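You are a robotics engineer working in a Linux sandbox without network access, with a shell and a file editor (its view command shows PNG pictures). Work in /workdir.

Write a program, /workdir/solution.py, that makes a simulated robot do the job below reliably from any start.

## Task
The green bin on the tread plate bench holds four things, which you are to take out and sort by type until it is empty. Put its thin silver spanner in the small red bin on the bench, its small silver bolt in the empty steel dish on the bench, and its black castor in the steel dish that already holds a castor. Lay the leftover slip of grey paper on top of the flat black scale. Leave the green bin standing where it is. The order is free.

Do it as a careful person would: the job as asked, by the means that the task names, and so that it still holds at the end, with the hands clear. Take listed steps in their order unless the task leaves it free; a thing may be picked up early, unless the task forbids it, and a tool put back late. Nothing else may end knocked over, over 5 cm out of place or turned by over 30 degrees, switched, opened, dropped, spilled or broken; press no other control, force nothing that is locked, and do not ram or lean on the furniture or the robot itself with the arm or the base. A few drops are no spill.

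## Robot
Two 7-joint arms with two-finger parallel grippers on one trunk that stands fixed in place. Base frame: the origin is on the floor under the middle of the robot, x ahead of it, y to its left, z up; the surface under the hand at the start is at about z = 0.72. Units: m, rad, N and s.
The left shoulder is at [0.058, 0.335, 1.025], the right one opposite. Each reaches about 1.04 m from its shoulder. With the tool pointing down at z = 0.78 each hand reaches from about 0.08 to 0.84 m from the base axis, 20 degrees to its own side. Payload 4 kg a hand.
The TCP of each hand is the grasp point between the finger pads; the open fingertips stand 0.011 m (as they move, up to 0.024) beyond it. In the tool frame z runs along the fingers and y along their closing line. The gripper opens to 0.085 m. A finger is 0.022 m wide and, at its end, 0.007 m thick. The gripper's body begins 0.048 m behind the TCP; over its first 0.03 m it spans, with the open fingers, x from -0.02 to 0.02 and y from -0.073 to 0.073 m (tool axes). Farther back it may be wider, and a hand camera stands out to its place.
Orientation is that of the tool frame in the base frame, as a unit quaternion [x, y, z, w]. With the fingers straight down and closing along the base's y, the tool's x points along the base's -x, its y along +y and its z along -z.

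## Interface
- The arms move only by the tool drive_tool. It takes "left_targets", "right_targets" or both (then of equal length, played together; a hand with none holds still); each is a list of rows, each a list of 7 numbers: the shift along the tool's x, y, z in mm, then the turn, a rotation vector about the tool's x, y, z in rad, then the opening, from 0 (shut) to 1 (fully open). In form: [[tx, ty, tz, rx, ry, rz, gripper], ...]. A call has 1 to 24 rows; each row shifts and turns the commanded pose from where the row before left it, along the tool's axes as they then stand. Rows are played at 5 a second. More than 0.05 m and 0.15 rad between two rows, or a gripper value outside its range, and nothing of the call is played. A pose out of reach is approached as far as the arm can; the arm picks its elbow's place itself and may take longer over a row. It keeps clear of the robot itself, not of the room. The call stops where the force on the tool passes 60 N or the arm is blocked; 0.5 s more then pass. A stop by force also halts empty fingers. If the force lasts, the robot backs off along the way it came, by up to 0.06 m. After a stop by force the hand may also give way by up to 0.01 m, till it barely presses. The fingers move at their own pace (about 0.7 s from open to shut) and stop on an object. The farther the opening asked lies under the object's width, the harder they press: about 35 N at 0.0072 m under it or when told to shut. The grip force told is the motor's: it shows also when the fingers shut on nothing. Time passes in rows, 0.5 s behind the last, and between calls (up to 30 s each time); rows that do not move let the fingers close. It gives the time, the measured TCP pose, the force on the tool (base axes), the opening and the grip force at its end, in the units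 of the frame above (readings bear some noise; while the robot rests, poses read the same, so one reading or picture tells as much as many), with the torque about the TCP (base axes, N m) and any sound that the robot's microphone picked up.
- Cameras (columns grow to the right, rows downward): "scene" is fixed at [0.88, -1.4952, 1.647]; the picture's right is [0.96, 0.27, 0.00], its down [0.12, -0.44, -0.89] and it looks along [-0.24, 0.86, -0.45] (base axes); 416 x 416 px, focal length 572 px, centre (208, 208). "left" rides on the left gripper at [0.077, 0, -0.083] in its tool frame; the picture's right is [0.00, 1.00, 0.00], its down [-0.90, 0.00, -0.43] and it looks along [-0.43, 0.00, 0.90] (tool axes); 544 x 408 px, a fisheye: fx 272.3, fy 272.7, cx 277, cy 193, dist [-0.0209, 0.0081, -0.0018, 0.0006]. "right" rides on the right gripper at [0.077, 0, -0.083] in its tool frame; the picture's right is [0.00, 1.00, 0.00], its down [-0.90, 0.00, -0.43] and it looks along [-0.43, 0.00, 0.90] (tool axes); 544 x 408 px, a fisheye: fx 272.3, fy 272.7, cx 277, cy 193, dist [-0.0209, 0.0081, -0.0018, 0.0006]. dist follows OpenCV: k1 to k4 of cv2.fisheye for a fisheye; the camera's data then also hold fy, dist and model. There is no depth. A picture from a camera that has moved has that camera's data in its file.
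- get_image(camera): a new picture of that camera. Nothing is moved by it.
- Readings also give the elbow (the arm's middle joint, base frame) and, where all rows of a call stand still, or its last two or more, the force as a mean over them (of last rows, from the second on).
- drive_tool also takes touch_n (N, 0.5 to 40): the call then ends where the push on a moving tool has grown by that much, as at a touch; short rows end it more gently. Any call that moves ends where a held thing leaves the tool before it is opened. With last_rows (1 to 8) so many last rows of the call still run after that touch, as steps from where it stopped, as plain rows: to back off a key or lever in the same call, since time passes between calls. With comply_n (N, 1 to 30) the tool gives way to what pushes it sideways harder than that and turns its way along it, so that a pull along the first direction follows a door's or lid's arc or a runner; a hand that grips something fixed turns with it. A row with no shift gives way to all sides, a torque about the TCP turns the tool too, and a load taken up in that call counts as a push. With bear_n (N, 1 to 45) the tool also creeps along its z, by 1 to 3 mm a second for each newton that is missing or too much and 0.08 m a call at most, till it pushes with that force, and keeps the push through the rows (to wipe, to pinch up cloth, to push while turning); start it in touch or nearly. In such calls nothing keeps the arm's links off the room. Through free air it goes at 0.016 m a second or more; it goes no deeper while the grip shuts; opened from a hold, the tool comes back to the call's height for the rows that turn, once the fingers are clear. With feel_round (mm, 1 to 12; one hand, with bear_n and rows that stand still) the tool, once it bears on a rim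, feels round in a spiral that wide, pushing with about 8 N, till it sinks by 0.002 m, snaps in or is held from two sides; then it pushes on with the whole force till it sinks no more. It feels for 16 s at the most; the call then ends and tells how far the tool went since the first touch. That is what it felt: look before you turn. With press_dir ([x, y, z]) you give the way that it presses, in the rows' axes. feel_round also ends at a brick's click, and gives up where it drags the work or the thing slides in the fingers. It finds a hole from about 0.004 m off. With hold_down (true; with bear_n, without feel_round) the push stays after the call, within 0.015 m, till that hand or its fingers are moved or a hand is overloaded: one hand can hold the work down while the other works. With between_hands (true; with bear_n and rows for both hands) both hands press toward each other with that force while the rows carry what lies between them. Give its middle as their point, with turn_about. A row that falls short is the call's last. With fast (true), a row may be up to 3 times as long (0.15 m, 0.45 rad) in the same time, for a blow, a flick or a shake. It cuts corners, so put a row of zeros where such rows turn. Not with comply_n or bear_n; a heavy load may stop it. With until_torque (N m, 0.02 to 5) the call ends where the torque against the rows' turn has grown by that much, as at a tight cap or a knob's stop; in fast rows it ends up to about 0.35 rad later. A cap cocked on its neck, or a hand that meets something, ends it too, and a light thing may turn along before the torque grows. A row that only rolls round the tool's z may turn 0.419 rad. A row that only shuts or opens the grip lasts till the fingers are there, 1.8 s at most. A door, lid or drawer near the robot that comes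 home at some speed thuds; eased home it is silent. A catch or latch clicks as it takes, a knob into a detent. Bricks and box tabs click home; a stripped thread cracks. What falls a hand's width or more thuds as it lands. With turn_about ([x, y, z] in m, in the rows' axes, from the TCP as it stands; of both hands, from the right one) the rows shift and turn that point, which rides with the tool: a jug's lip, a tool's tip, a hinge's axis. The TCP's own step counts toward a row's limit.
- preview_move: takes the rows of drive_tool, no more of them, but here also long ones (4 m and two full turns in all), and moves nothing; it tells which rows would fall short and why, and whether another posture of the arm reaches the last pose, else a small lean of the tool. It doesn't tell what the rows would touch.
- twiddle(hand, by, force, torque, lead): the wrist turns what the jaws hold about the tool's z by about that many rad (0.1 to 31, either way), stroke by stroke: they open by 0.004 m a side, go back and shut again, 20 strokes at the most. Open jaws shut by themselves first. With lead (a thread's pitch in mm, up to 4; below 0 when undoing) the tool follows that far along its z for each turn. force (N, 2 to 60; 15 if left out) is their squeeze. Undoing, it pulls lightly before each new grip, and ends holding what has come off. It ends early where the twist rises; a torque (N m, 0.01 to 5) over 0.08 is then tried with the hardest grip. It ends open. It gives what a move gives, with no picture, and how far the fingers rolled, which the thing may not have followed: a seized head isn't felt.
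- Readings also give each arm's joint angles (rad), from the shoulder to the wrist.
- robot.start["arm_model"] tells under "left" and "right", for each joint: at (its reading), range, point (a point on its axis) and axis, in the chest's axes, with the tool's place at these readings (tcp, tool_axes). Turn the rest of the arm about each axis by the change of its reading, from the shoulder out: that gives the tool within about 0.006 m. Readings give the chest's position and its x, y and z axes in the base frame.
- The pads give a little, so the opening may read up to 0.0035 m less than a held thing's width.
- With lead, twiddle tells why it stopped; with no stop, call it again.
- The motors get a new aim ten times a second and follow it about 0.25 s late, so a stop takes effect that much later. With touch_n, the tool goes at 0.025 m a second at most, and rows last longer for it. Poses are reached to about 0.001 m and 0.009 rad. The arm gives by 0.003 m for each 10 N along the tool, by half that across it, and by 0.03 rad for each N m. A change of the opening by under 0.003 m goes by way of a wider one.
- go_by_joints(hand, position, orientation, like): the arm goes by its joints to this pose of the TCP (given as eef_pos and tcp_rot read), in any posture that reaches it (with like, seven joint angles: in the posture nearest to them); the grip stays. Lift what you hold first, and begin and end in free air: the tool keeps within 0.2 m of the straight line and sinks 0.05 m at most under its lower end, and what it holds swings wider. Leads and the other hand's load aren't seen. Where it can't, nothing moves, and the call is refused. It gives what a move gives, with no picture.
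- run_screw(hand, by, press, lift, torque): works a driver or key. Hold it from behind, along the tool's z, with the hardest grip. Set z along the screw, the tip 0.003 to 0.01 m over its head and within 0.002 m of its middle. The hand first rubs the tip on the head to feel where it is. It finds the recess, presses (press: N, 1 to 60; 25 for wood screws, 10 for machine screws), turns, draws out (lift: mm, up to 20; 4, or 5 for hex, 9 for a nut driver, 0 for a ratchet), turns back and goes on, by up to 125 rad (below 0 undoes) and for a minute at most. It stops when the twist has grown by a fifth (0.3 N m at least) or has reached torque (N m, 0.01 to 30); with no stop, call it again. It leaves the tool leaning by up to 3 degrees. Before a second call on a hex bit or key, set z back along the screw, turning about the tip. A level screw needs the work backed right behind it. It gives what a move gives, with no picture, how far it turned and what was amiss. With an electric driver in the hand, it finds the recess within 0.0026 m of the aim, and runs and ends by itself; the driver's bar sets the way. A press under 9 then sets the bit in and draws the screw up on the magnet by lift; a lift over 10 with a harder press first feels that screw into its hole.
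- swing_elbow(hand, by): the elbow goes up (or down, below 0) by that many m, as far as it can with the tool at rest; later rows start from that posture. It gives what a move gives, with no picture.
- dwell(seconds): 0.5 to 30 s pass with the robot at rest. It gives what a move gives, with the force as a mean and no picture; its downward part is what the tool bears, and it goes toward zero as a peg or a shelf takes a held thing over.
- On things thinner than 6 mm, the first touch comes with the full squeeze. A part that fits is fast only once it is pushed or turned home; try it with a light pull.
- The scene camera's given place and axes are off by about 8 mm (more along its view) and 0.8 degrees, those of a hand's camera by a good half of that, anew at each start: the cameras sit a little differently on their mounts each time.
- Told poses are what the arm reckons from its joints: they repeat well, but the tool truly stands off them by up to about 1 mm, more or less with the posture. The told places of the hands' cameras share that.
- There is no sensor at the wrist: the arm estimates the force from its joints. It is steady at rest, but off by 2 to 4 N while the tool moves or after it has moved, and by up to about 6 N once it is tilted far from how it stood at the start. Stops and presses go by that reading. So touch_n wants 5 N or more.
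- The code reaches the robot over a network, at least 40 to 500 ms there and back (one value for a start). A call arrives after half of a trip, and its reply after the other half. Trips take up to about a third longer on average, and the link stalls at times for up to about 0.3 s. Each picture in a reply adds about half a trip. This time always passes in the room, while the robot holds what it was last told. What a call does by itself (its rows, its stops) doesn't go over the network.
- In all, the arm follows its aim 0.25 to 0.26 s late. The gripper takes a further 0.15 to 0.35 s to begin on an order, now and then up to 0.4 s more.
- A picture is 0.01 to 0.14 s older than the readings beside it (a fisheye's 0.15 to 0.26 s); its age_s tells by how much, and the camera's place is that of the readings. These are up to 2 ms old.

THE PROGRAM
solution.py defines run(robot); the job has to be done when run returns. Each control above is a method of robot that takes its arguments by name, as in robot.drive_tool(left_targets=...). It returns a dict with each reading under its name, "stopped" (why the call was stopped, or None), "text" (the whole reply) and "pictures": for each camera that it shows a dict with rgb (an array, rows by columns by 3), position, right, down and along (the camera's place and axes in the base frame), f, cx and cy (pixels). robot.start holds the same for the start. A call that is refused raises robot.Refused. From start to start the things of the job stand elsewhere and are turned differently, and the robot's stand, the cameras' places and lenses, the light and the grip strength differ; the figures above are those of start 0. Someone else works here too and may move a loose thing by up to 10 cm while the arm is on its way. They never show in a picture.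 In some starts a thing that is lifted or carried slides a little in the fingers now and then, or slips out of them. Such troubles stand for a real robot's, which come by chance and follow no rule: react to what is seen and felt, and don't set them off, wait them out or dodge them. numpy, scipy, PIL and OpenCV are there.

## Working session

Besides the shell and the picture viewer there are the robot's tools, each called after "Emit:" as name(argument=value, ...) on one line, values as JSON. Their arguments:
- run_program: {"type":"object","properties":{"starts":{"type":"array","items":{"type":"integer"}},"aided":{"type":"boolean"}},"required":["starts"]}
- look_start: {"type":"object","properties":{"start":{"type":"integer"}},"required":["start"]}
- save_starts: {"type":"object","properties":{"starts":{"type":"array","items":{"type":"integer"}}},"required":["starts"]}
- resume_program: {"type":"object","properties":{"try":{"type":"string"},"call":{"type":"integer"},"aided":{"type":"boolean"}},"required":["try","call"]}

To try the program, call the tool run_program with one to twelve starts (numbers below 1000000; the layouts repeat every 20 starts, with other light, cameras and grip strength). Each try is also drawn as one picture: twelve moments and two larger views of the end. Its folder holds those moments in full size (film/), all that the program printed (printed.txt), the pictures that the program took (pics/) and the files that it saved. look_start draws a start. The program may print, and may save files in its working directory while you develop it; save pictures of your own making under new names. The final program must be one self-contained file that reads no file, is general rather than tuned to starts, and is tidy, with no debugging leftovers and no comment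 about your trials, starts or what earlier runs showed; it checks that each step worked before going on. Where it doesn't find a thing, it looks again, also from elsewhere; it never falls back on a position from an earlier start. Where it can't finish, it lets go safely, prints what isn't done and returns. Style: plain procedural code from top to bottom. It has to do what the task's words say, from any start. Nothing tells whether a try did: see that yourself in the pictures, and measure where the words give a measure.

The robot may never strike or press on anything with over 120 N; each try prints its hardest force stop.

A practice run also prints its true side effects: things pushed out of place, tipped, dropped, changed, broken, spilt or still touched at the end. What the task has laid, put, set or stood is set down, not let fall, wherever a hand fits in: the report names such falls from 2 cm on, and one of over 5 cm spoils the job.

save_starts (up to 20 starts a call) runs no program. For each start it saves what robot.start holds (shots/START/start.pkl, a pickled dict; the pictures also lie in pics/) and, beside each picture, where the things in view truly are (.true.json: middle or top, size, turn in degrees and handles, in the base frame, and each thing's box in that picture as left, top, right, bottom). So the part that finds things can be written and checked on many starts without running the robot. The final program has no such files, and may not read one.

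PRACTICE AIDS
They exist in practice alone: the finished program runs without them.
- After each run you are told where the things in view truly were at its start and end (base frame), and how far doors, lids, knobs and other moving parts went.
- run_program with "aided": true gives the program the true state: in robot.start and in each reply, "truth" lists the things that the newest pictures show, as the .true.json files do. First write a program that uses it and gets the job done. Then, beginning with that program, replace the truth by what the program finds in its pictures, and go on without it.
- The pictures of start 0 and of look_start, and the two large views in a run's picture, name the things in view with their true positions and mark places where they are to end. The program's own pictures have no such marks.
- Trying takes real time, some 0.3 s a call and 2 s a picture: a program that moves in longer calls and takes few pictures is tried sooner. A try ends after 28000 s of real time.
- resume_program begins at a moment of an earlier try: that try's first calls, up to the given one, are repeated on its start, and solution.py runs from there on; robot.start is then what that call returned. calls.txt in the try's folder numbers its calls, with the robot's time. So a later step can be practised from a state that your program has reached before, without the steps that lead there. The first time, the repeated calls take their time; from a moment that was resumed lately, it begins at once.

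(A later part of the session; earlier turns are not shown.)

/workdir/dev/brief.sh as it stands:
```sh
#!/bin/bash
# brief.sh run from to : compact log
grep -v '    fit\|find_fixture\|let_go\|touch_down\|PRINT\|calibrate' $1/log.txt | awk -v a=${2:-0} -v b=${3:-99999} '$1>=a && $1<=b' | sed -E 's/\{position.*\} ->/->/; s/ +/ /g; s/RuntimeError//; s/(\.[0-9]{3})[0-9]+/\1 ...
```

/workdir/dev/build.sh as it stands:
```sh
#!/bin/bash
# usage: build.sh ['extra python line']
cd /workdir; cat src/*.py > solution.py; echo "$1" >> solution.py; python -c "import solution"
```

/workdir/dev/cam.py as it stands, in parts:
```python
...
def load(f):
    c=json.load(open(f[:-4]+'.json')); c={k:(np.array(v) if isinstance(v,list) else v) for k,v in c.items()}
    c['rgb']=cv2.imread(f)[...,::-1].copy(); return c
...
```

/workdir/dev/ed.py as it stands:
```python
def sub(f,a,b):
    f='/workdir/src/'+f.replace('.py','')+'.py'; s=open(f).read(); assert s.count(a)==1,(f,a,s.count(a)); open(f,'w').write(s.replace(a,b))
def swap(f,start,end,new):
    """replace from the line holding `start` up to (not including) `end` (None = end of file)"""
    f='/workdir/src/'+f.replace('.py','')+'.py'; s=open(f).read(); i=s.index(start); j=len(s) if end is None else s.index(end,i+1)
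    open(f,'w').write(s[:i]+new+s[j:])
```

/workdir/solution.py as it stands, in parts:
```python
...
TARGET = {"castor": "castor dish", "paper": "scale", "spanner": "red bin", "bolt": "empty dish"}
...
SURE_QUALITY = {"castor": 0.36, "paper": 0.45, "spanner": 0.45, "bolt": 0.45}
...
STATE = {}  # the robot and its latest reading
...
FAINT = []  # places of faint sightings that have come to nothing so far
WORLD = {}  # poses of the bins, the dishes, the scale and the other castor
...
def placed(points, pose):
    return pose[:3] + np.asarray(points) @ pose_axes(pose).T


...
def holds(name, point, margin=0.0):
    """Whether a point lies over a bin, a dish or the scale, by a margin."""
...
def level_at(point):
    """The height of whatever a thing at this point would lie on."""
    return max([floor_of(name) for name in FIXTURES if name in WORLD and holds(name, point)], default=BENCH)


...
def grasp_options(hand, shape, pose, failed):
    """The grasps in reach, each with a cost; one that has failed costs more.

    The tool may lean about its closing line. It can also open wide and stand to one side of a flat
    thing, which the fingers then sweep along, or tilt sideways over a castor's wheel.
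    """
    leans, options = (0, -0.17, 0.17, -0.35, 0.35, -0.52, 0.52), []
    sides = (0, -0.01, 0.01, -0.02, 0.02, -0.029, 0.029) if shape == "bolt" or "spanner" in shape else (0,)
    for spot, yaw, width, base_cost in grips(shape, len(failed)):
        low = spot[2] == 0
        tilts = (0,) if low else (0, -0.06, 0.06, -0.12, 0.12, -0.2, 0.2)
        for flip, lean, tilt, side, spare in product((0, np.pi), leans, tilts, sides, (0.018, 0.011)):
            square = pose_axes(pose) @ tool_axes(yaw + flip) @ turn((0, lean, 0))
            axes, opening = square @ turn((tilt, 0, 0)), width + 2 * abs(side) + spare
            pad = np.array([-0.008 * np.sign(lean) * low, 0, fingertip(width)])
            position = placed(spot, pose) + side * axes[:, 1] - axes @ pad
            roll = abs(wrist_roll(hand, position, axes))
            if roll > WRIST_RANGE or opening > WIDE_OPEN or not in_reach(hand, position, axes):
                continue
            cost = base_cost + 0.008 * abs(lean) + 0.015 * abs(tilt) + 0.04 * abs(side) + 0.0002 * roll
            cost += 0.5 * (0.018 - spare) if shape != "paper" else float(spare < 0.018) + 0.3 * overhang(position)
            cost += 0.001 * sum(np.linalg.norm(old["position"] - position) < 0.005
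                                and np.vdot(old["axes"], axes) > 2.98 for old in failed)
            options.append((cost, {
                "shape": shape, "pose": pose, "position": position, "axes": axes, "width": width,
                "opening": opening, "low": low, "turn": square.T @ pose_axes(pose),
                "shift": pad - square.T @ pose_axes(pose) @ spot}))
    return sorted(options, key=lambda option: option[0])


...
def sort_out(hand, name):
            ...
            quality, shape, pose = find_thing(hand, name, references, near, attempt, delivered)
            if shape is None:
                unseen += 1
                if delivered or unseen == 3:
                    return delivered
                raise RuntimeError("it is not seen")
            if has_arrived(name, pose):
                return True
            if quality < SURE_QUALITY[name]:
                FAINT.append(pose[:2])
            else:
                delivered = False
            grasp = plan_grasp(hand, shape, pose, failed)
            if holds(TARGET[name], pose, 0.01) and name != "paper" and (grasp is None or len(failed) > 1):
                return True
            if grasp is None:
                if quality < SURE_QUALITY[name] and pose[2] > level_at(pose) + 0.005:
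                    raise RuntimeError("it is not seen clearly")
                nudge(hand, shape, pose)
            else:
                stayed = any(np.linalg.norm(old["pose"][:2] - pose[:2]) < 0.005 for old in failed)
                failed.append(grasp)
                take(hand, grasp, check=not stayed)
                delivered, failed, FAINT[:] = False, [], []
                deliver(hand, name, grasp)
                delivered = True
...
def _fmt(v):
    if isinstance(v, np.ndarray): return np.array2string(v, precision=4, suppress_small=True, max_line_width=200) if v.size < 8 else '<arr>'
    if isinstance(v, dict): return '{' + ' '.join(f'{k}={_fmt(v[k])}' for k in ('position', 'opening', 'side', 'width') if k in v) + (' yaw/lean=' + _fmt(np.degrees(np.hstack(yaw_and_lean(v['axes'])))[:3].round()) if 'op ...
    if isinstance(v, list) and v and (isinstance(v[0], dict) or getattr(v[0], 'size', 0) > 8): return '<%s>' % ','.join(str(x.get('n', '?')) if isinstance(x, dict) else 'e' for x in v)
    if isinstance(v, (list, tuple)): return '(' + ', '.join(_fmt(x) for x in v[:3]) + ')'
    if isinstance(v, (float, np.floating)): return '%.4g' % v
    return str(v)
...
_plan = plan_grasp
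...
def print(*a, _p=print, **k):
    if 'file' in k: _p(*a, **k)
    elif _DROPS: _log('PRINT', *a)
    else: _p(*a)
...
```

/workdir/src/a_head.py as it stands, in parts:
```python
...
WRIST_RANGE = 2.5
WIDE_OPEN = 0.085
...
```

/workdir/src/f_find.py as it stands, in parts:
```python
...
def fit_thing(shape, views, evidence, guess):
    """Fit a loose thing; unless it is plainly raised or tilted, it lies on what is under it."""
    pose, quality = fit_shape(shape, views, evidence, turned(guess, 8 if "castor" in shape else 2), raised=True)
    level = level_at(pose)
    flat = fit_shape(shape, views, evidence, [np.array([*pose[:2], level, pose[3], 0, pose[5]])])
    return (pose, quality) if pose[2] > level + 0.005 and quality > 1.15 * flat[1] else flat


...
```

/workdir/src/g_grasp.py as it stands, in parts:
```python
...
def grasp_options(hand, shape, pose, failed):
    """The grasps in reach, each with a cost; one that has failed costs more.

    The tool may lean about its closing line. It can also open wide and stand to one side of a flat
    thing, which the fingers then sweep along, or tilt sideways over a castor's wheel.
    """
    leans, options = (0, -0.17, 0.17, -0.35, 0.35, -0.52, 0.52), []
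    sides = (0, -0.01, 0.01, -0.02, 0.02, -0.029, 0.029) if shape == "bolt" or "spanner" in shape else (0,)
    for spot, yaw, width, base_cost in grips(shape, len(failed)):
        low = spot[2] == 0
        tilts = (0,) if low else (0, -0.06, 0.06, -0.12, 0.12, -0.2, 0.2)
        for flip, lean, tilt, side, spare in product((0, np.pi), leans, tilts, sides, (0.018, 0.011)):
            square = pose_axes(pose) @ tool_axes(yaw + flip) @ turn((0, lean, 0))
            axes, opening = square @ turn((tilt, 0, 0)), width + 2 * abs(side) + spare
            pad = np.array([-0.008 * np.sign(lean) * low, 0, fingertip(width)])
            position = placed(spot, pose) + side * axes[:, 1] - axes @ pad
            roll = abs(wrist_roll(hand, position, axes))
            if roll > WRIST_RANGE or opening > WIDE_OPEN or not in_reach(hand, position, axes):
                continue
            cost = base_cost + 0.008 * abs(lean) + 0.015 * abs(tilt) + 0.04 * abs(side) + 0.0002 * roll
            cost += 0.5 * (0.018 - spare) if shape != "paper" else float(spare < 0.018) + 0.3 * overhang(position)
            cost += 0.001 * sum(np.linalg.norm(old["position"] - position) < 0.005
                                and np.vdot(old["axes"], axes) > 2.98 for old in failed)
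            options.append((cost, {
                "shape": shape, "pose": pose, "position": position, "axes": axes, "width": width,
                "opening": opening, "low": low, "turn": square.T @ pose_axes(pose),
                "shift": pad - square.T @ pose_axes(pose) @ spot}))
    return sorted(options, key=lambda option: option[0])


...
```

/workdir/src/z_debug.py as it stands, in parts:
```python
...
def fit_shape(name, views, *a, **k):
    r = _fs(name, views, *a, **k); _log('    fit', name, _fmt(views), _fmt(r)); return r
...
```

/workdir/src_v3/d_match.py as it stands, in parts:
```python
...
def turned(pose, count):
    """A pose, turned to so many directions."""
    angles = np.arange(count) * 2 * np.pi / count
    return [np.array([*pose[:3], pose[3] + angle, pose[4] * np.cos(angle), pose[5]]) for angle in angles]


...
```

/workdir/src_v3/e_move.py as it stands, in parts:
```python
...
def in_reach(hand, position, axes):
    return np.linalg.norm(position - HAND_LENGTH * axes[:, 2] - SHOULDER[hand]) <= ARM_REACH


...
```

Emit:
run_program(starts=[80,92,94,99], aided=true)

```text
start 80: the program ran to its end; ended at 1017 s after 421 calls; force stops 0; side effects: none; picture: runs/023_start80/film.png
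truly, at the start (base frame, m): bare castor middle [0.476, 0.101, 0.726], turned -89.0 degrees; steel parts dish middle [0.75, 0.37, 0.741], turned -90.0 degrees; spanner middle [0.55, 0.075, 0.728], turned -90.0 degrees; small red spares bin middle [0.519, -0.36, 0.77], turned 93.0 degrees; castor bolt middle [0.485, 0.024, 0.728], turned -90.0 degrees; steel parts dish middle [0.514, -0.119, 0.741], turned 92.0 degrees; paper scrap middle [0.505, 0.19, 0.724], its own corners [[0.513, 0.26, 0.724], [0.439, 0.166, 0.724], [0.498, 0.12, 0.724], [0.572, 0.214, 0.724]], 100% lying open; kitchen scale middle [0.487, 0.492, 0.729], turned -84.0 degrees; large green spares bin middle [0.505, 0.12, 0.79], turned 0.0 degrees; bare castor wheel middle [0.476, 0.087, 0.765], turned to -0.5 degrees (shut 0.0, open 360.0); bare castor fork middle [0.476, 0.096, 0.746], turned to -1.3 degrees (shut 0.0, open 360.0); kitchen scale tare button middle [0.407, 0.429, 0.739], slid to -0.0 (shut 0.0, open 0.002); frontmost empty polythene bag of the heap middle [0.758, -0.057, 0.777]; full polythene bag middle [0.714, -0.01, 0.74]; bagged castor middle [0.71, 0.005, 0.745], turned -5.0 degrees; castor fork middle [0.713, -0.015, 0.74], turned to -1.2 degrees (shut 0.0, open 360.0)
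truly, at the end (base frame, m): bare castor middle [0.721, 0.374, 0.736], turned -91.0 degrees; steel parts dish middle [0.75, 0.37, 0.741], turned -90.0 degrees; spanner middle [0.519, -0.362, 0.728], turned -176.0 degrees; small red spares bin middle [0.519, -0.361, 0.77], turned 93.0 degrees; castor bolt middle [0.517, -0.147, 0.738], turned 100.0 degrees; steel parts dish middle [0.514, -0.119, 0.741], turned 92.0 degrees; paper scrap middle [0.478, 0.49, 0.743], its own corners [[0.532, 0.533, 0.738], [0.425, 0.524, 0.738], [0.431, 0.449, 0.738], [0.538, 0.458, 0.738]], 95% lying open; kitchen scale middle [0.487, 0.492, 0.729], turned -84.0 degrees; kitchen scale tare button middle [0.407, 0.429, 0.739], slid to -0.0 (shut 0.0, open 0.002); bare castor wheel middle [0.72, 0.36, 0.775], turned to -1.7 degrees (shut 0.0, open 360.0); bagged castor middle [0.7, -0.372, 0.745], turned 90.0 degrees; large green spares bin middle [0.509, 0.123, 0.79], turned 0.0 degrees; bare castor fork middle [0.721, 0.369, 0.756], turned to -2.0 degrees (shut 0.0, open 360.0); near brake castor middle [0.667, -0.617, 0.745], turned 30.0 degrees; full polythene bag middle [0.713, -0.368, 0.74]; castor fork middle [0.72, -0.367, 0.74], turned to -1.5 degrees (shut 0.0, open 360.0)
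truly, parts that move: bare castor wheel turns from 0 (shut) to 360 (open) degrees: -0.5 at the start, -3.2 to -0.5 on the way, -1.7 at the end; bare castor fork turns from 0 (shut) to 360 (open) degrees: -1.3 at the start, -2.1 to -1.3 on the way, -2 at the end; kitchen scale tare button slides from 0 (shut) to 2 (open) mm: -0 at the start, -0 to -0 on the way, -0 at the end; castor fork turns from 0 (shut) to 360 (open) degrees: -1.2 at the start, -2.6 to -1.2 on the way, -1.5 at the end; far brake castor wheel turns from 0 (shut) to 360 (open) degrees: 0.1 at the start, 0.1 to 0.1 on the way, 0.1 at the end; near brake castor fork turns from 0 (shut) to 360 (open) degrees: -12.6 at the start, -12.6 to -12.6 on the way, -12.6 at the end; far brake castor pedal turns from 0 (shut) to 24 (open) degrees: -0 at the start, -0 to -0 on the way, -0 at the end; far brake castor fork turns from 0 (shut) to 360 (open) degrees: -12.6 at the start, -12.6 to -11.8 on the way, -11.8 at the end

start 92: the program ran to its end; ended at 1155 s after 486 calls; force stops 0; side effects: none; picture: runs/023_start92/film.png
truly, at the start (base frame, m): bare castor middle [0.526, 0.001, 0.726], turned -89.0 degrees; steel parts dish middle [0.8, 0.27, 0.741], turned -90.0 degrees; spanner middle [0.6, -0.025, 0.728], turned -90.0 degrees; small red spares bin middle [0.566, -0.413, 0.77], turned -103.0 degrees; steel parts dish middle [0.496, -0.233, 0.741], turned -175.0 degrees; paper scrap middle [0.555, 0.09, 0.724], its own corners [[0.563, 0.16, 0.724], [0.489, 0.066, 0.724], [0.548, 0.019, 0.724], [0.622, 0.114, 0.724]], 100% lying open; kitchen scale middle [0.549, 0.332, 0.729], turned 28.0 degrees; bare castor wheel middle [0.526, -0.013, 0.765], turned to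 -0.5 degrees (shut 0.0, open 360.0); large green spares bin middle [0.555, 0.02, 0.79], turned 0.0 degrees; bare castor fork middle [0.526, -0.004, 0.746], turned to -1.3 degrees (shut 0.0, open 360.0)
truly, at the end (base frame, m): bare castor middle [0.773, 0.271, 0.736], turned -87.0 degrees; steel parts dish middle [0.8, 0.27, 0.741], turned -90.0 degrees; spanner middle [0.549, -0.424, 0.736], turned 138.0 degrees; small red spares bin middle [0.549, -0.424, 0.77], turned -132.0 degrees; castor bolt middle [0.532, -0.24, 0.738], turned 137.0 degrees; steel parts dish middle [0.499, -0.231, 0.741], turned -175.0 degrees; paper scrap middle [0.543, 0.343, 0.742], its own corners [[0.483, 0.375, 0.738], [0.535, 0.281, 0.738], [0.601, 0.316, 0.738], [0.549, 0.411, 0.738]], 96% lying open; kitchen scale middle [0.549, 0.332, 0.729], turned 28.0 degrees; kitchen scale tare button middle [0.638, 0.282, 0.739], slid to -0.0 (shut 0.0, open 0.002); bagged castor middle [0.75, -0.472, 0.745], turned 90.0 degrees
truly, parts that move: bare castor wheel turns from 0 (shut) to 360 (open) degrees: -0.5 at the start, -2.7 to -0.5 on the way, -2.7 at the end; bare castor fork turns from 0 (shut) to 360 (open) degrees: -1.3 at the start, -1.8 to -1 on the way, -1.2 at the end; kitchen scale tare button slides from 0 (shut) to 2 (open) mm: -0 at the start, -0 to -0 on the way, -0 at the end; far brake castor wheel turns from 0 (shut) to 360 (open) degrees: 0.1 at the start, -2.3 to 0.6 on the way, -2.2 at the end; far brake castor fork turns from 0 (shut) to 360 (open) degrees: -12.6 at the start, -12.8 to -6.4 on the way, -6.4 at the end; far brake castor pedal turns from 0 (shut) to 24 (open) degrees: -0 at the start, -0 to -0 on the way, -0 at the end; castor wheel turns from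 0 (shut) to 360 (open) degrees: -0.1 at the start, -0.4 to -0 on the way, -0.1 at the end; castor wheel turns from 0 (shut) to 360 (open) degrees: -0.4 at the start, -0.4 to -0.4 on the way, -0.4 at the end

start 94: the program ran to its end; ended at 541 s after 236 calls; force stops 0; side effects: none; picture: runs/023_start94/film.png
truly, at the start (base frame, m): bare castor middle [0.476, 0.051, 0.726], turned -89.0 degrees; steel parts dish middle [0.75, 0.32, 0.741], turned -90.0 degrees; spanner middle [0.55, 0.025, 0.728], turned -90.0 degrees; small red spares bin middle [0.504, -0.383, 0.77], turned 115.0 degrees; castor bolt middle [0.485, -0.026, 0.728], turned -90.0 degrees; steel parts dish middle [0.474, -0.183, 0.741], turned 175.0 degrees; paper scrap middle [0.505, 0.14, 0.724], its own corners [[0.513, 0.21, 0.724], [0.439, 0.116, 0.724], [0.498, 0.069, 0.724], [0.572, 0.164, 0.724]], 100% lying open; kitchen scale middle [0.521, 0.428, 0.729], turned 58.0 degrees; bare castor wheel middle [0.476, 0.037, 0.765], turned to -0.5 degrees (shut 0.0, open 360.0); bare castor fork middle [0.476, 0.046, 0.746], turned to -1.3 degrees (shut 0.0, open 360.0); large green spares bin middle [0.505, 0.07, 0.79], turned 0.0 degrees; bagged castor middle [0.71, -0.045, 0.745], turned -5.0 degrees; full polythene bag middle [0.714, -0.061, 0.74]; castor fork middle [0.713, -0.065, 0.74], turned to -1.2 degrees (shut 0.0, open 360.0); frontmost empty polythene bag of the heap middle [0.758, -0.107, 0.777]; castor wheel middle [0.72, -0.084, 0.736], turned to -0.0 degrees (shut 0.0, open 360.0)
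truly, at the end (base frame, m): bare castor middle [0.721, 0.321, 0.736], turned -89.0 degrees; steel parts dish middle [0.75, 0.32, 0.741], turned -90.0 degrees; spanner middle [0.55, -0.322, 0.759], turned -120.0 degrees; small red spares bin middle [0.504, -0.382, 0.77], turned 115.0 degrees; castor bolt middle [0.484, -0.14, 0.744], turned 161.0 degrees; steel parts dish middle [0.474, -0.183, 0.741], turned 175.0 degrees; paper scrap middle [0.514, 0.431, 0.741], its own corners [[0.446, 0.429, 0.738], [0.538, 0.373, 0.738], [0.577, 0.437, 0.741], [0.485, 0.493, 0.738]], 97% lying open; kitchen scale middle [0.521, 0.428, 0.729], turned 58.0 degrees; kitchen scale tare button middle [0.623, 0.428, 0.739], slid to -0.0 (shut 0.0, open 0.002); bagged castor middle [0.7, -0.422, 0.745], turned 90.0 degrees; full polythene bag middle [0.713, -0.418, 0.74]; bare castor wheel middle [0.721, 0.307, 0.775], turned to -1.3 degrees (shut 0.0, open 360.0); castor fork middle [0.719, -0.417, 0.74], turned to -1.5 degrees (shut 0.0, open 360.0); castor wheel middle [0.696, -0.317, 0.736], turned to -0.4 degrees (shut 0.0, open 360.0); bare castor fork middle [0.721, 0.316, 0.756], turned to -2.3 degrees (shut 0.0, open 360.0); castor fork middle [0.714, -0.308, 0.74], turned to -2.6 degrees (shut 0.0, open 360.0)
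truly, parts that move: bare castor wheel turns from 0 (shut) to 360 (open) degrees: -0.5 at the start, -1.3 to -0.5 on the way, -1.3 at the end; bare castor fork turns from 0 (shut) to 360 (open) degrees: -1.3 at the start, -2.3 to -1.3 on the way, -2.3 at the end; castor fork turns from 0 (shut) to 360 (open) degrees: -1.2 at the start, -1.9 to -1.2 on the way, -1.2 at the end; castor wheel turns from 0 (shut) to 360 (open) degrees: -0 at the start, -0.4 to -0 on the way, -0.4 at the end; kitchen scale tare button slides from 0 (shut) to 2 (open) mm: -0 at the start, -0 to -0 on the way, -0 at the end; castor fork turns from 0 (shut) to 360 (open) degrees: -1.5 at the start, -1.5 to -1.5 on the way, -1.5 at the end; castor wheel turns from 0 (shut) to 360 (open) degrees: -0.4 at the start, -0.4 to -0.4 on the way, -0.4 at the end; castor fork turns from 0 (shut) to 360 (open) degrees: -2.6 at the start, -2.6 to -2.6 on the way, -2.6 at the end

start 99: the program ran to its end; ended at 879 s after 359 calls; force stops 0; side effects: none; picture: runs/023_start99/film.png
truly, at the start (base frame, m): bare castor middle [0.426, 0.101, 0.726], turned -89.0 degrees; steel parts dish middle [0.7, 0.37, 0.741], turned -90.0 degrees; spanner middle [0.5, 0.075, 0.728], turned -90.0 degrees; small red spares bin middle [0.452, -0.373, 0.77], turned -101.0 degrees; castor bolt middle [0.435, 0.024, 0.728], turned -90.0 degrees; steel parts dish middle [0.484, -0.159, 0.741], turned -33.0 degrees; paper scrap middle [0.455, 0.19, 0.724], its own corners [[0.463, 0.26, 0.724], [0.389, 0.166, 0.724], [0.448, 0.12, 0.724], [0.522, 0.214, 0.724]], 100% lying open; kitchen scale middle [0.485, 0.446, 0.729], turned 102.0 degrees; large green spares bin middle [0.455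, 0.12, 0.79], turned 0.0 degrees; bare castor wheel middle [0.426, 0.087, 0.765], turned to -0.5 degrees (shut 0.0, open 360.0); bare castor fork middle [0.426, 0.096, 0.746], turned to -1.3 degrees (shut 0.0, open 360.0); far brake castor wheel middle [0.697, 0.356, 0.775], turned to 0.1 degrees (shut 0.0, open 360.0); far brake castor pedal middle [0.693, 0.336, 0.746], turned to -0.0 degrees (shut 0.0, open 24.0); far brake castor fork middle [0.699, 0.365, 0.756], turned to -12.6 degrees (shut 0.0, open 360.0); kitchen scale tare button middle [0.558, 0.517, 0.739], slid to -0.0 (shut 0.0, open 0.002); far brake castor middle [0.7, 0.37, 0.736], turned -90.0 degrees
truly, at the end (base frame, m): bare castor middle [0.671, 0.371, 0.736], turned -91.0 degrees; steel parts dish middle [0.7, 0.37, 0.741], turned -90.0 degrees; spanner middle [0.458, -0.374, 0.728], turned -11.0 degrees; small red spares bin middle [0.452, -0.373, 0.77], turned -100.0 degrees; castor bolt middle [0.445, -0.135, 0.738], turned 148.0 degrees; steel parts dish middle [0.484, -0.159, 0.741], turned -33.0 degrees; paper scrap middle [0.483, 0.446, 0.742], its own corners [[0.531, 0.494, 0.738], [0.426, 0.473, 0.738], [0.441, 0.399, 0.738], [0.546, 0.421, 0.738]], 96% lying open; kitchen scale middle [0.485, 0.446, 0.729], turned 102.0 degrees; kitchen scale tare button middle [0.558, 0.517, 0.739], slid to -0.0 (shut 0.0, open 0.002); bare castor wheel middle [0.67, 0.357, 0.775], turned to -1.1 degrees (shut 0.0, open 360.0); bagged castor middle [0.65, -0.372, 0.745], turned 90.0 degrees; bare castor fork middle [0.671, 0.366, 0.756], turned to -2.4 degrees (shut 0.0, open 360.0); full polythene bag middle [0.663, -0.368, 0.74]; castor fork middle [0.669, -0.367, 0.74], turned to -1.5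 degrees (shut 0.0, open 360.0); near brake castor middle [0.617, -0.617, 0.745], turned 30.0 degrees; large green spares bin middle [0.455, 0.12, 0.79], turned 0.0 degrees
truly, parts that move: bare castor wheel turns from 0 (shut) to 360 (open) degrees: -0.5 at the start, -1.1 to -0.5 on the way, -1.1 at the end; bare castor fork turns from 0 (shut) to 360 (open) degrees: -1.3 at the start, -2.4 to -1.3 on the way, -2.4 at the end; far brake castor wheel turns from 0 (shut) to 360 (open) degrees: 0.1 at the start, 0 to 0.1 on the way, 0 at the end; far brake castor pedal turns from 0 (shut) to 24 (open) degrees: -0 at the start, -0 to -0 on the way, -0 at the end; far brake castor fork turns from 0 (shut) to 360 (open) degrees: -12.6 at the start, -12.6 to -12.2 on the way, -12.2 at the end; kitchen scale tare button slides from 0 (shut) to 2 (open) mm: -0 at the start, -0 to -0 on the way, -0 at the end; castor fork turns from 0 (shut) to 360 (open) degrees: -1.5 at the start, -1.9 to -1.2 on the way, -1.5 at the end; castor wheel turns from 0 (shut) to 360 (open) degrees: -0.1 at the start, -0.1 to -0 on the way, -0.1 at the end
```

```bash
cd /workdir; dev/brief.sh runs/023_start94 380 | cut -c1-150 | head -12; echo; dev/brief.sh runs/023_start92 380 | grep -v "locate\|carry\|bolt" | sed -E 's/find_thing spanner -> //; s/, spanner[a-z ]*, / /' | cut -c1-140 | head -60
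```

```text
 388.1 locate spanner <55,56,57> -> (0.716, spanner, [0.549 0.027 0.724 4.703]) 
 388.1 find_thing spanner -> (0.716, spanner, [0.549 0.027 0.724 4.703]) TRUE [0.55, 0.025, 0.728] yaw -90.0 tilt 1
 388.1 plan_grasp spanner {[0.52 0.025 0.749 ] o0.084 [-90. 0. -0.]}
 410.8 take -> None tcp [0.519 0.026 0.747] gap 0.013
 415.7 DROPPED spanner tcp [ 0.504 -0.382 0.878] gap 0.025
 415.7 carry RAISED ('test drop') tcp [ 0.504 -0.382 0.878] gap 0.025
 415.7 deliver RAISED ('test drop') tcp [ 0.504 -0.382 0.878] gap 0.025
 432.1 locate spanner <59,60,61> -> (0.728, spanner, [ 0.551 -0.322 0.757 4.210 0.389 0. ]) 
 432.1 find_thing spanner -> (0.728, spanner, [ 0.551 -0.322 0.757 4.210 0.389 0. ]) TRUE [0.55, -0.322, 0.759] yaw -120.0 tilt 157
 432.1 plan_grasp spanner None
 432.1 sort_out spanner -> True 
 463.5 locate bolt <65,66,67> -> (0.657, bolt, [ 0.489 -0.024 0.724 1.642]) 

 403.5 (0.726 [ 0.599 -0.024 0.724 4.693]) TRUE [0.6, -0.025, 0.728] yaw -90.0 tilt 1
 403.5 plan_grasp spanner {[ 0.57 -0.025 0.749 ] o0.084 [-91. 0. -0.]}
 426.8 take -> None tcp [ 0.569 -0.025 0.748] gap 0.013
 431.7 DROPPED spanner tcp [ 0.566 -0.295 0.875] gap 0.025
 431.7 deliver RAISED ('test drop') tcp [ 0.566 -0.295 0.875] gap 0.025
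 450.2 (0.673 [ 0.650 -0.219 0.72 5.068]) TRUE [0.649, -0.216, 0.724] yaw -70.0 tilt 179
 450.2 plan_grasp spanner {[ 0.650 -0.220 0.745 ] o0.033 [110. 0. -0.]}
 472.7 take -> None tcp [ 0.651 -0.221 0.744] gap 0.013
 487.1 DROPPED spanner tcp [ 0.564 -0.412 0.876] gap 0.026
 487.1 deliver RAISED ('test drop') tcp [ 0.564 -0.412 0.876] gap 0.026
 505.3 (0.499 [ 0.584 -0.288 0.752 2.504 -0.289 0. ]) TRUE [0.587, -0.288, 0.753] yaw 144.0 tilt 161
 505.3 plan_grasp spanner {[ 0.603 -0.267 0.778] o0.084 [143. 4. 6.]}
 524.7 take -> None tcp [ 0.604 -0.267 0.755] gap 0.013
 536.8 DROPPED spanner tcp [ 0.565 -0.295 0.893 ] gap 0.026
 536.8 deliver RAISED ('test drop') tcp [ 0.565 -0.295 0.893 ] gap 0.026
 553.6 (0.577 [ 0.591 -0.192 0.72 5.873]) TRUE [0.592, -0.191, 0.724] yaw -21.0 tilt 1
 553.6 plan_grasp spanner {[ 0.600 -0.207 0.745] o0.053 [157. 12. 27.]}
 581.1 take -> None tcp [ 0.603 -0.209 0.746] gap 0.013
 593.5 EVENT ['heard: thud'] tcp [ 0.565 -0.374 0.925] gap 0.026
 593.5 DROPPED spanner tcp [ 0.565 -0.374 0.925] gap 0.026
 593.5 deliver RAISED ('test drop') tcp [ 0.565 -0.374 0.925] gap 0.026
 610.4 (0.506 [ 0.582 -0.231 0.72 1.917]) TRUE [0.581, -0.231, 0.724] yaw 111.0 tilt 1
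 610.4 plan_grasp spanner None
 635.1 nudge spanner -> None tcp [ 0.632 -0.260 0.914] gap 0.000
 646.3 (0.645 [ 0.623 -0.236 0.72 5.084]) TRUE [0.62, -0.231, 0.724] yaw 114.0 tilt 1
 646.3 plan_grasp spanner {[ 0.628 -0.25 0.745] o0.033 [-69. 28. 11.]}
 666.1 take -> None tcp [ 0.628 -0.249 0.746] gap 0.013
 675.6 DROPPED spanner tcp [ 0.567 -0.257 0.925] gap 0.025
 675.6 deliver RAISED ('test drop') tcp [ 0.567 -0.257 0.925] gap 0.025
 692.4 (0.545 [ 0.542 -0.031 0.724 4.690]) TRUE [0.541, -0.028, 0.728] yaw 90.0 tilt 1
 692.4 plan_grasp spanner {[ 0.542 -0.033 0.749 ] o0.033 [-91. 0. -0.]}
 711.7 take -> None tcp [ 0.542 -0.032 0.748] gap 0.013
 719.8 DROPPED spanner tcp [ 0.565 -0.257 0.878] gap 0.025
 719.8 deliver RAISED ('test drop') tcp [ 0.565 -0.257 0.878] gap 0.025
 736.5 (0.504 [ 0.556 -0.187 0.768 1.018 -0.303 0. ]) TRUE [0.554, -0.19, 0.767] yaw 57.0 tilt 157
 736.5 plan_grasp spanner {[ 0.557 -0.186 0.796] o0.033 [-122. -2. 1.]}
 751.0 take -> None tcp [ 0.557 -0.186 0.786] gap 0.013
 761.1 EVENT ['heard: thud'] tcp [ 0.564 -0.413 0.909] gap 0.025
 761.1 DROPPED spanner tcp [ 0.564 -0.413 0.909] gap 0.025
 761.1 deliver RAISED ('test drop') tcp [ 0.564 -0.413 0.909] gap 0.025
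 845.3 (0.350 [ 0.540 -0.366 0.770 1.545 -1.141 0. ]) TRUE [0.557, -0.406, 0.785] yaw 105.0 tilt 100
 845.3 plan_grasp spanner on its edge {[ 0.54 -0.383 0.793] o0.026 [89. 36. -1.]}
 866.8 take -> None tcp [ 0.540 -0.383 0.785 ] gap 0.008
 888.5 deliver spanner -> None tcp [ 0.538 -0.412 0.920] gap 0.010
 964.9 (0.416 [ 0.577 -0.448 0.778 5.516 -0.596 0. ]) TRUE [0.569, -0.441, 0.782] yaw 136.0 tilt 91
 964.9 plan_grasp spanner on its edge {[ 0.565 -0.437 0.799 ] o0.033 [136. -17. -18.]}
 982.4 take -> None tcp [ 0.565 -0.437 0.787] gap 0.004
1001.6 deliver spanner -> None tcp [ 0.546 -0.422 0.919] gap 0.010
1011.5 (0.507 [ 0.547 -0.423 0.724 2.415]) TRUE [0.549, -0.424, 0.736] yaw 138.0 tilt 90
1011.5 sort_out spanner -> True 
1086.5 take -> None tcp [ 0.542 -0.061 0.748] gap 0.011
1090.3 EVENT ['heard: thud'] tcp [ 0.498 -0.231 0.869 ] gap 0.023
1090.3 deliver RAISED ('test drop') tcp [ 0.498 -0.231 0.869 ] gap 0.023
```

```bash
cd /workdir; python - <<'E'
import sys; sys.path.insert(0,'dev')
from ed import *
sub('g_grasp','''    thing, which the fingers then sweep along, or tilt sideways over a castor's wheel.
''','''    thing, which the fingers then sweep along, or tilt sideways where the fingertips are off the floor.
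''')
sub('g_grasp','''        tilts = (0,) if low else (0, -0.06, 0.06, -0.12, 0.12, -0.2, 0.2)
''','''        raised = placed(spot, pose)[2] > level_at(pose) + 0.015
        tilts = (0, -0.06, 0.06, -0.12, 0.12, -0.2, 0.2) if not low else (0, -0.17, 0.17, -0.35, 0.35) if raised else (0,)
''')
sub('h_job','''            if holds(TARGET[name], pose, 0.01) and name != "paper" and (grasp is None or len(failed) > 1):
                return True
            if grasp is None:
                if quality < SURE_QUALITY[name] and pose[2] > level_at(pose) + 0.005:
''','''            if holds(TARGET[name], pose, 0.01) and name != "paper" and (grasp is None or faint or len(failed) > 1):
                print(f"{name}: it is in the {TARGET[name]}, but propped up")
                return True
            if grasp is None:
                if faint and pose[2] > level_at(pose) + 0.005:
''')
sub('h_job','''            if quality < SURE_QUALITY[name]:
                FAINT.append(pose[:2])
''','''            faint = quality < SURE_QUALITY[name]
            if faint:
                FAINT.append(pose[:2])
''')
E
dev/build.sh; python - <<'E'
import sys,pickle,time; sys.path.insert(0,'/workdir')
import solution as S, numpy as np
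M=pickle.load(open('runs/023_start94/meta.pkl','rb')); S.WORLD.update(M[62]['world']); S.STATE['reading']={'clock':0}
for pose in ([.551,-.322,.757,4.21,.389,0],[.551,-.322,.757,4.21-np.pi,-.389,0]):
    t=time.time(); g=S._plan('right','spanner',np.array(pose)); print(S._fmt(g),time.time()-t)
E
for s in 80 99; do dev/brief.sh runs/023_start$s 380 | grep "spanner\|bolt" | grep "DROPPED\|find_thing\|nudge\|take RAISED\|deliver spanner ->" | sed -E 's/find_thing [a-z]* -> //; s/, spanner[a-z ]*, / /; s/ gap.*//' | cut -c1-112; echo; done; rm -f log.txt
```

```text
{position=[ 0.5533 -0.3356  0.778 ] opening=0.033 width=0.015 yaw/lean=[-115.   29.    8.]} 7.344072341918945
{position=[ 0.5492 -0.3431  0.7755] opening=0.033 width=0.015 yaw/lean=[-117.   20.   12.]} 8.023780584335327
 407.3 (0.715 [0.549 0.076 0.724 4.706]) TRUE [0.55, 0.075, 0.728] yaw -90.0 tilt 1
 437.3 DROPPED spanner tcp [ 0.520 -0.201 0.876]
 473.9 (0.475 [ 0.548 -0.162 0.834 2.664 1.343 0. ]) TRUE [0.525, -0.075, 0.772] yaw -87.0 tilt 24
 506.6 (0.564 [ 0.524 -0.073 0.772 4.754 0.386 0. ]) TRUE [0.525, -0.075, 0.772] yaw -87.0 tilt 24
 529.1 DROPPED spanner tcp [ 0.520 -0.162 0.877 ]
 547.3 (0.512 [ 0.542 -0.084 0.755 3.733 0.194 0. ]) TRUE [0.538, -0.086, 0.757] yaw -147.0 tilt 14
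 575.8 DROPPED spanner tcp [ 0.520 -0.358 0.889]
 591.7 (0.754 [ 0.524 -0.348 0.818 4.447 0.018 0. ]) TRUE [0.524, -0.35, 0.822] yaw -104.0 tilt 0
 615.4 DROPPED spanner tcp [ 0.519 -0.320 0.879]
 702.2 (0.376 [ 0.523 -0.205 0.748 1.332 -0.686 0. ]) TRUE [0.526, -0.214, 0.755] yaw -91.0 tilt 23
 738.7 (0.734 [0.522 0.101 0.724 4.723]) TRUE [0.522, 0.1, 0.728] yaw -89.0 tilt 1
 775.7 (0.742 [0.520 0.099 0.724 4.958]) TRUE [0.522, 0.098, 0.728] yaw -75.0 tilt 1
 807.5 (0.683 [0.547 0.149 0.724 4.989]) TRUE [0.548, 0.15, 0.728] yaw -73.0 tilt 1
 842.5 (0.683 [0.547 0.151 0.724 4.985]) TRUE [0.548, 0.15, 0.728] yaw -73.0 tilt 1
 884.7 (0.719 [0.524 0.145 0.724 5.065]) TRUE [0.525, 0.145, 0.728] yaw -69.0 tilt 1
 926.9 deliver spanner -> None tcp [ 0.526 -0.361 0.920]
 938.4 (0.721 [ 0.521 -0.360 0.724 3.196]) TRUE [0.519, -0.362, 0.728] yaw -176.0 tilt 1
 971.7 (0.707, bolt, [0.489 0.027 0.724 1.628]) TRUE [0.49, 0.027, 0.728] yaw -90.0 tilt 8
 992.7 DROPPED bolt tcp [ 0.514 -0.119 0.867]
1010.0 (0.516, bolt, [ 0.518 -0.147 0.734 1.934]) TRUE [0.517, -0.147, 0.738] yaw 100.0 tilt 60

 424.2 (0.721 [0.499 0.076 0.724 4.695]) TRUE [0.5, 0.075, 0.728] yaw -90.0 tilt 1
 454.3 DROPPED spanner tcp [ 0.458 -0.224 0.876]
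 471.9 (0.538 [ 0.457 -0.114 0.757 4.890 0.282 0. ]) TRUE [0.457, -0.115, 0.759] yaw -79.0 tilt 16
 509.5 (0.755 [0.469 0.094 0.724 4.722]) TRUE [0.469, 0.093, 0.728] yaw -89.0 tilt 1
 548.2 (0.749 [0.470 0.093 0.724 4.830]) TRUE [0.47, 0.092, 0.728] yaw -82.0 tilt 1
 576.9 DROPPED spanner tcp [ 0.458 -0.149 0.877]
 593.6 (0.546 [ 0.446 -0.09 0.763 5.322 0.395 0. ]) TRUE [0.446, -0.093, 0.767] yaw -56.0 tilt 158
 628.5 DROPPED spanner tcp [ 0.452 -0.372 0.877]
 644.6 (0.713 [ 0.460 -0.357 0.819 1.290 0.021 0. ]) TRUE [0.46, -0.361, 0.823] yaw 73.0 tilt 179
 670.9 DROPPED spanner tcp [ 0.450 -0.372 0.877]
 687.3 (0.722 [ 0.451 -0.375 0.820 1.408 -0.003 0. ]) TRUE [0.452, -0.375, 0.823] yaw 80.0 tilt 180
 711.2 DROPPED spanner tcp [ 0.453 -0.335 0.877]
 729.2 (0.452 [ 0.472 -0.205 0.758 4.463 -0.303 0. ]) TRUE [0.467, -0.197, 0.757] yaw 80.0 tilt 166
 767.3 deliver spanner -> None tcp [ 0.468 -0.376 0.920]
 778.5 (0.726 [ 0.455 -0.373 0.724 6.099]) TRUE [0.458, -0.374, 0.728] yaw -11.0 tilt 179
 826.9 (0.665, bolt, [0.436 0.024 0.724 1.663]) TRUE [0.435, 0.024, 0.728] yaw -90.0 tilt 8
 853.8 DROPPED bolt tcp [ 0.484 -0.159 0.869]
 872.4 (0.466, bolt, [ 0.448 -0.134 0.734 2.749]) TRUE [0.445, -0.135, 0.738] yaw 148.0 tilt 60
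```

```bash
cd /workdir; dev/brief.sh runs/023_start80 700 930 | grep -v "locate\|find_thing\|deliver RAISED" | cut -c1-150; echo; dev/brief.sh runs/023_start99 470 560 | grep -v "locate\|find_thing\|deliver RAISED" | cut -c1-150;  dev/brief.sh runs/023_start80 470 510 | cut -c1-150
```

```text
 702.2 plan_grasp spanner on its edge {[ 0.519 -0.222 0.766] o0.033 [-104. 9. -2.]}
 717.9 take -> None tcp [ 0.519 -0.221 0.755] gap 0.013
 723.3 EVENT ['heard: thud'] tcp [0.521 0.076 0.971] gap 0.000
 738.7 plan_grasp spanner {[0.522 0.099 0.749 ] o0.033 [-89. 0. -0.]}
 757.8 take -> None tcp [0.523 0.100 0.748] gap 0.013
 760.1 EVENT stopped in row 9 (hand): the held thing left the tool; the commanded pose is now the measured one [] tcp [0.522 0.100 0.912 ] gap 0.000
 775.7 plan_grasp spanner {[0.519 0.105 0.749 ] o0.033 [-76. 0. -0.]}
 789.4 take RAISED ('it is no longer where it was seen') tcp [0.518 0.106 0.747] gap 0.032
 807.5 plan_grasp spanner {[0.515 0.157 0.749 ] o0.084 [106. 0. -0.]}
 828.2 take RAISED ('it is no longer where it was seen') tcp [0.515 0.157 0.735] gap 0.083
 842.5 plan_grasp spanner {[0.517 0.150 0.749 ] o0.084 [-74. 0. -0.]}
 866.7 take -> None tcp [0.518 0.151 0.748] gap 0.013
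 868.8 EVENT stopped in row 7 (hand): the held thing left the tool; the commanded pose is now the measured one [] tcp [0.518 0.150 0.883] gap 0.000
 884.7 plan_grasp spanner {[0.521 0.152 0.749 ] o0.033 [-70. 0. -0.]}
 902.2 take -> None tcp [0.521 0.153 0.748] gap 0.013
 908.0 carry -> 0.877 tcp [ 0.519 -0.360 0.875] gap 0.013
 926.9 deliver spanner -> None tcp [ 0.526 -0.361 0.920] gap 0.019

 471.9 plan_grasp spanner {[ 0.461 -0.133 0.778] o0.033 [-80. 6. 1.]}
 487.8 take -> None tcp [ 0.460 -0.132 0.767 ] gap 0.014
 492.7 EVENT ['heard: thud'] tcp [0.470 0.075 0.969] gap 0.005
 493.8 EVENT stopped in row 2 (hand): the held thing left the tool; the commanded pose is now the measured one [] tcp [0.469 0.075 0.955] gap 0.000
 509.5 plan_grasp spanner {[0.469 0.092 0.749 ] o0.033 [-89. 0. -0.]}
 529.3 take -> None tcp [0.469 0.093 0.747] gap 0.013
 531.4 EVENT stopped in row 7 (hand): the held thing left the tool; the commanded pose is now the measured one [] tcp [0.470 0.093 0.878] gap 0.000
 548.2 plan_grasp spanner {[0.470 0.091 0.749 ] o0.033 [-83. 0. -0.]}
 473.9 locate spanner <62,63,64> -> (0.475, spanner, [ 0.548 -0.162 0.834 2.664 1.343 0. ]) 
 473.9 find_thing spanner -> (0.475, spanner, [ 0.548 -0.162 0.834 2.664 1.343 0. ]) TRUE [0.525, -0.075, 0.772] yaw -87.0 tilt 24
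 473.9 plan_grasp spanner {[ 0.526 -0.151 0.837] o0.033 [153. -35. -68.]}
 490.6 take RAISED ('the fingers did not close on it as they should') tcp [ 0.526 -0.151 0.827 ] gap 0.000
 506.6 locate spanner <65,66,67> -> (0.564, spanner, [ 0.524 -0.073 0.772 4.754 0.386 0. ]) 
 506.6 find_thing spanner -> (0.564, spanner, [ 0.524 -0.073 0.772 4.754 0.386 0. ]) TRUE [0.525, -0.075, 0.772] yaw -87.0 tilt 24
 506.6 plan_grasp spanner {[ 0.525 -0.084 0.794] o0.033 [-88. 22. 1.]}
```

```bash
cd /workdir; python - <<'E'
import sys; sys.path.insert(0,'dev')
from ed import *
sub('f_find','''    """Fit a loose thing; unless it is plainly raised or tilted, it lies on what is under it."""
    pose, quality = fit_shape(shape, views, evidence, turned(guess, 8 if "castor" in shape else 2), raised=True)
''','''    """Fit a loose thing; unless it is plainly raised or tilted, it lies on what is under it."""
    pose, quality = fit_shape(shape, views, evidence, turned(guess, 8 if "castor" in shape else 2), raised=True)
    quality *= min(1, 1.2 * np.cos(pose[4]))  # seen end on, a shape fits any speck
''')
sub('g_grasp','''        raised = placed(spot, pose)[2] > level_at(pose) + 0.015
        tilts = (0, -0.06, 0.06, -0.12, 0.12, -0.2, 0.2) if not low else (0, -0.17, 0.17, -0.35, 0.35) if raised else (0,)
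''','''        if low:
            tilts = leans[:5] if placed(spot, pose)[2] > level_at(pose) + 0.015 else (0,)
        else:
            tilts = (0, -0.06, 0.06, -0.12, 0.12, -0.2, 0.2)
''')
sub('g_grasp','''            if roll > WRIST_RANGE or opening > WIDE_OPEN or not in_reach(hand, position, axes):
''','''            if roll > WRIST_RANGE or axes[2, 2] > -0.75 or opening > WIDE_OPEN or not in_reach(hand, position, axes):
''')
E
dev/build.sh; awk 'length>120{print FILENAME": "FNR": "length}' src/[a-h]*.py; rm -rf src_v4; cp -r src src_v4
```

```text
(no output)
```

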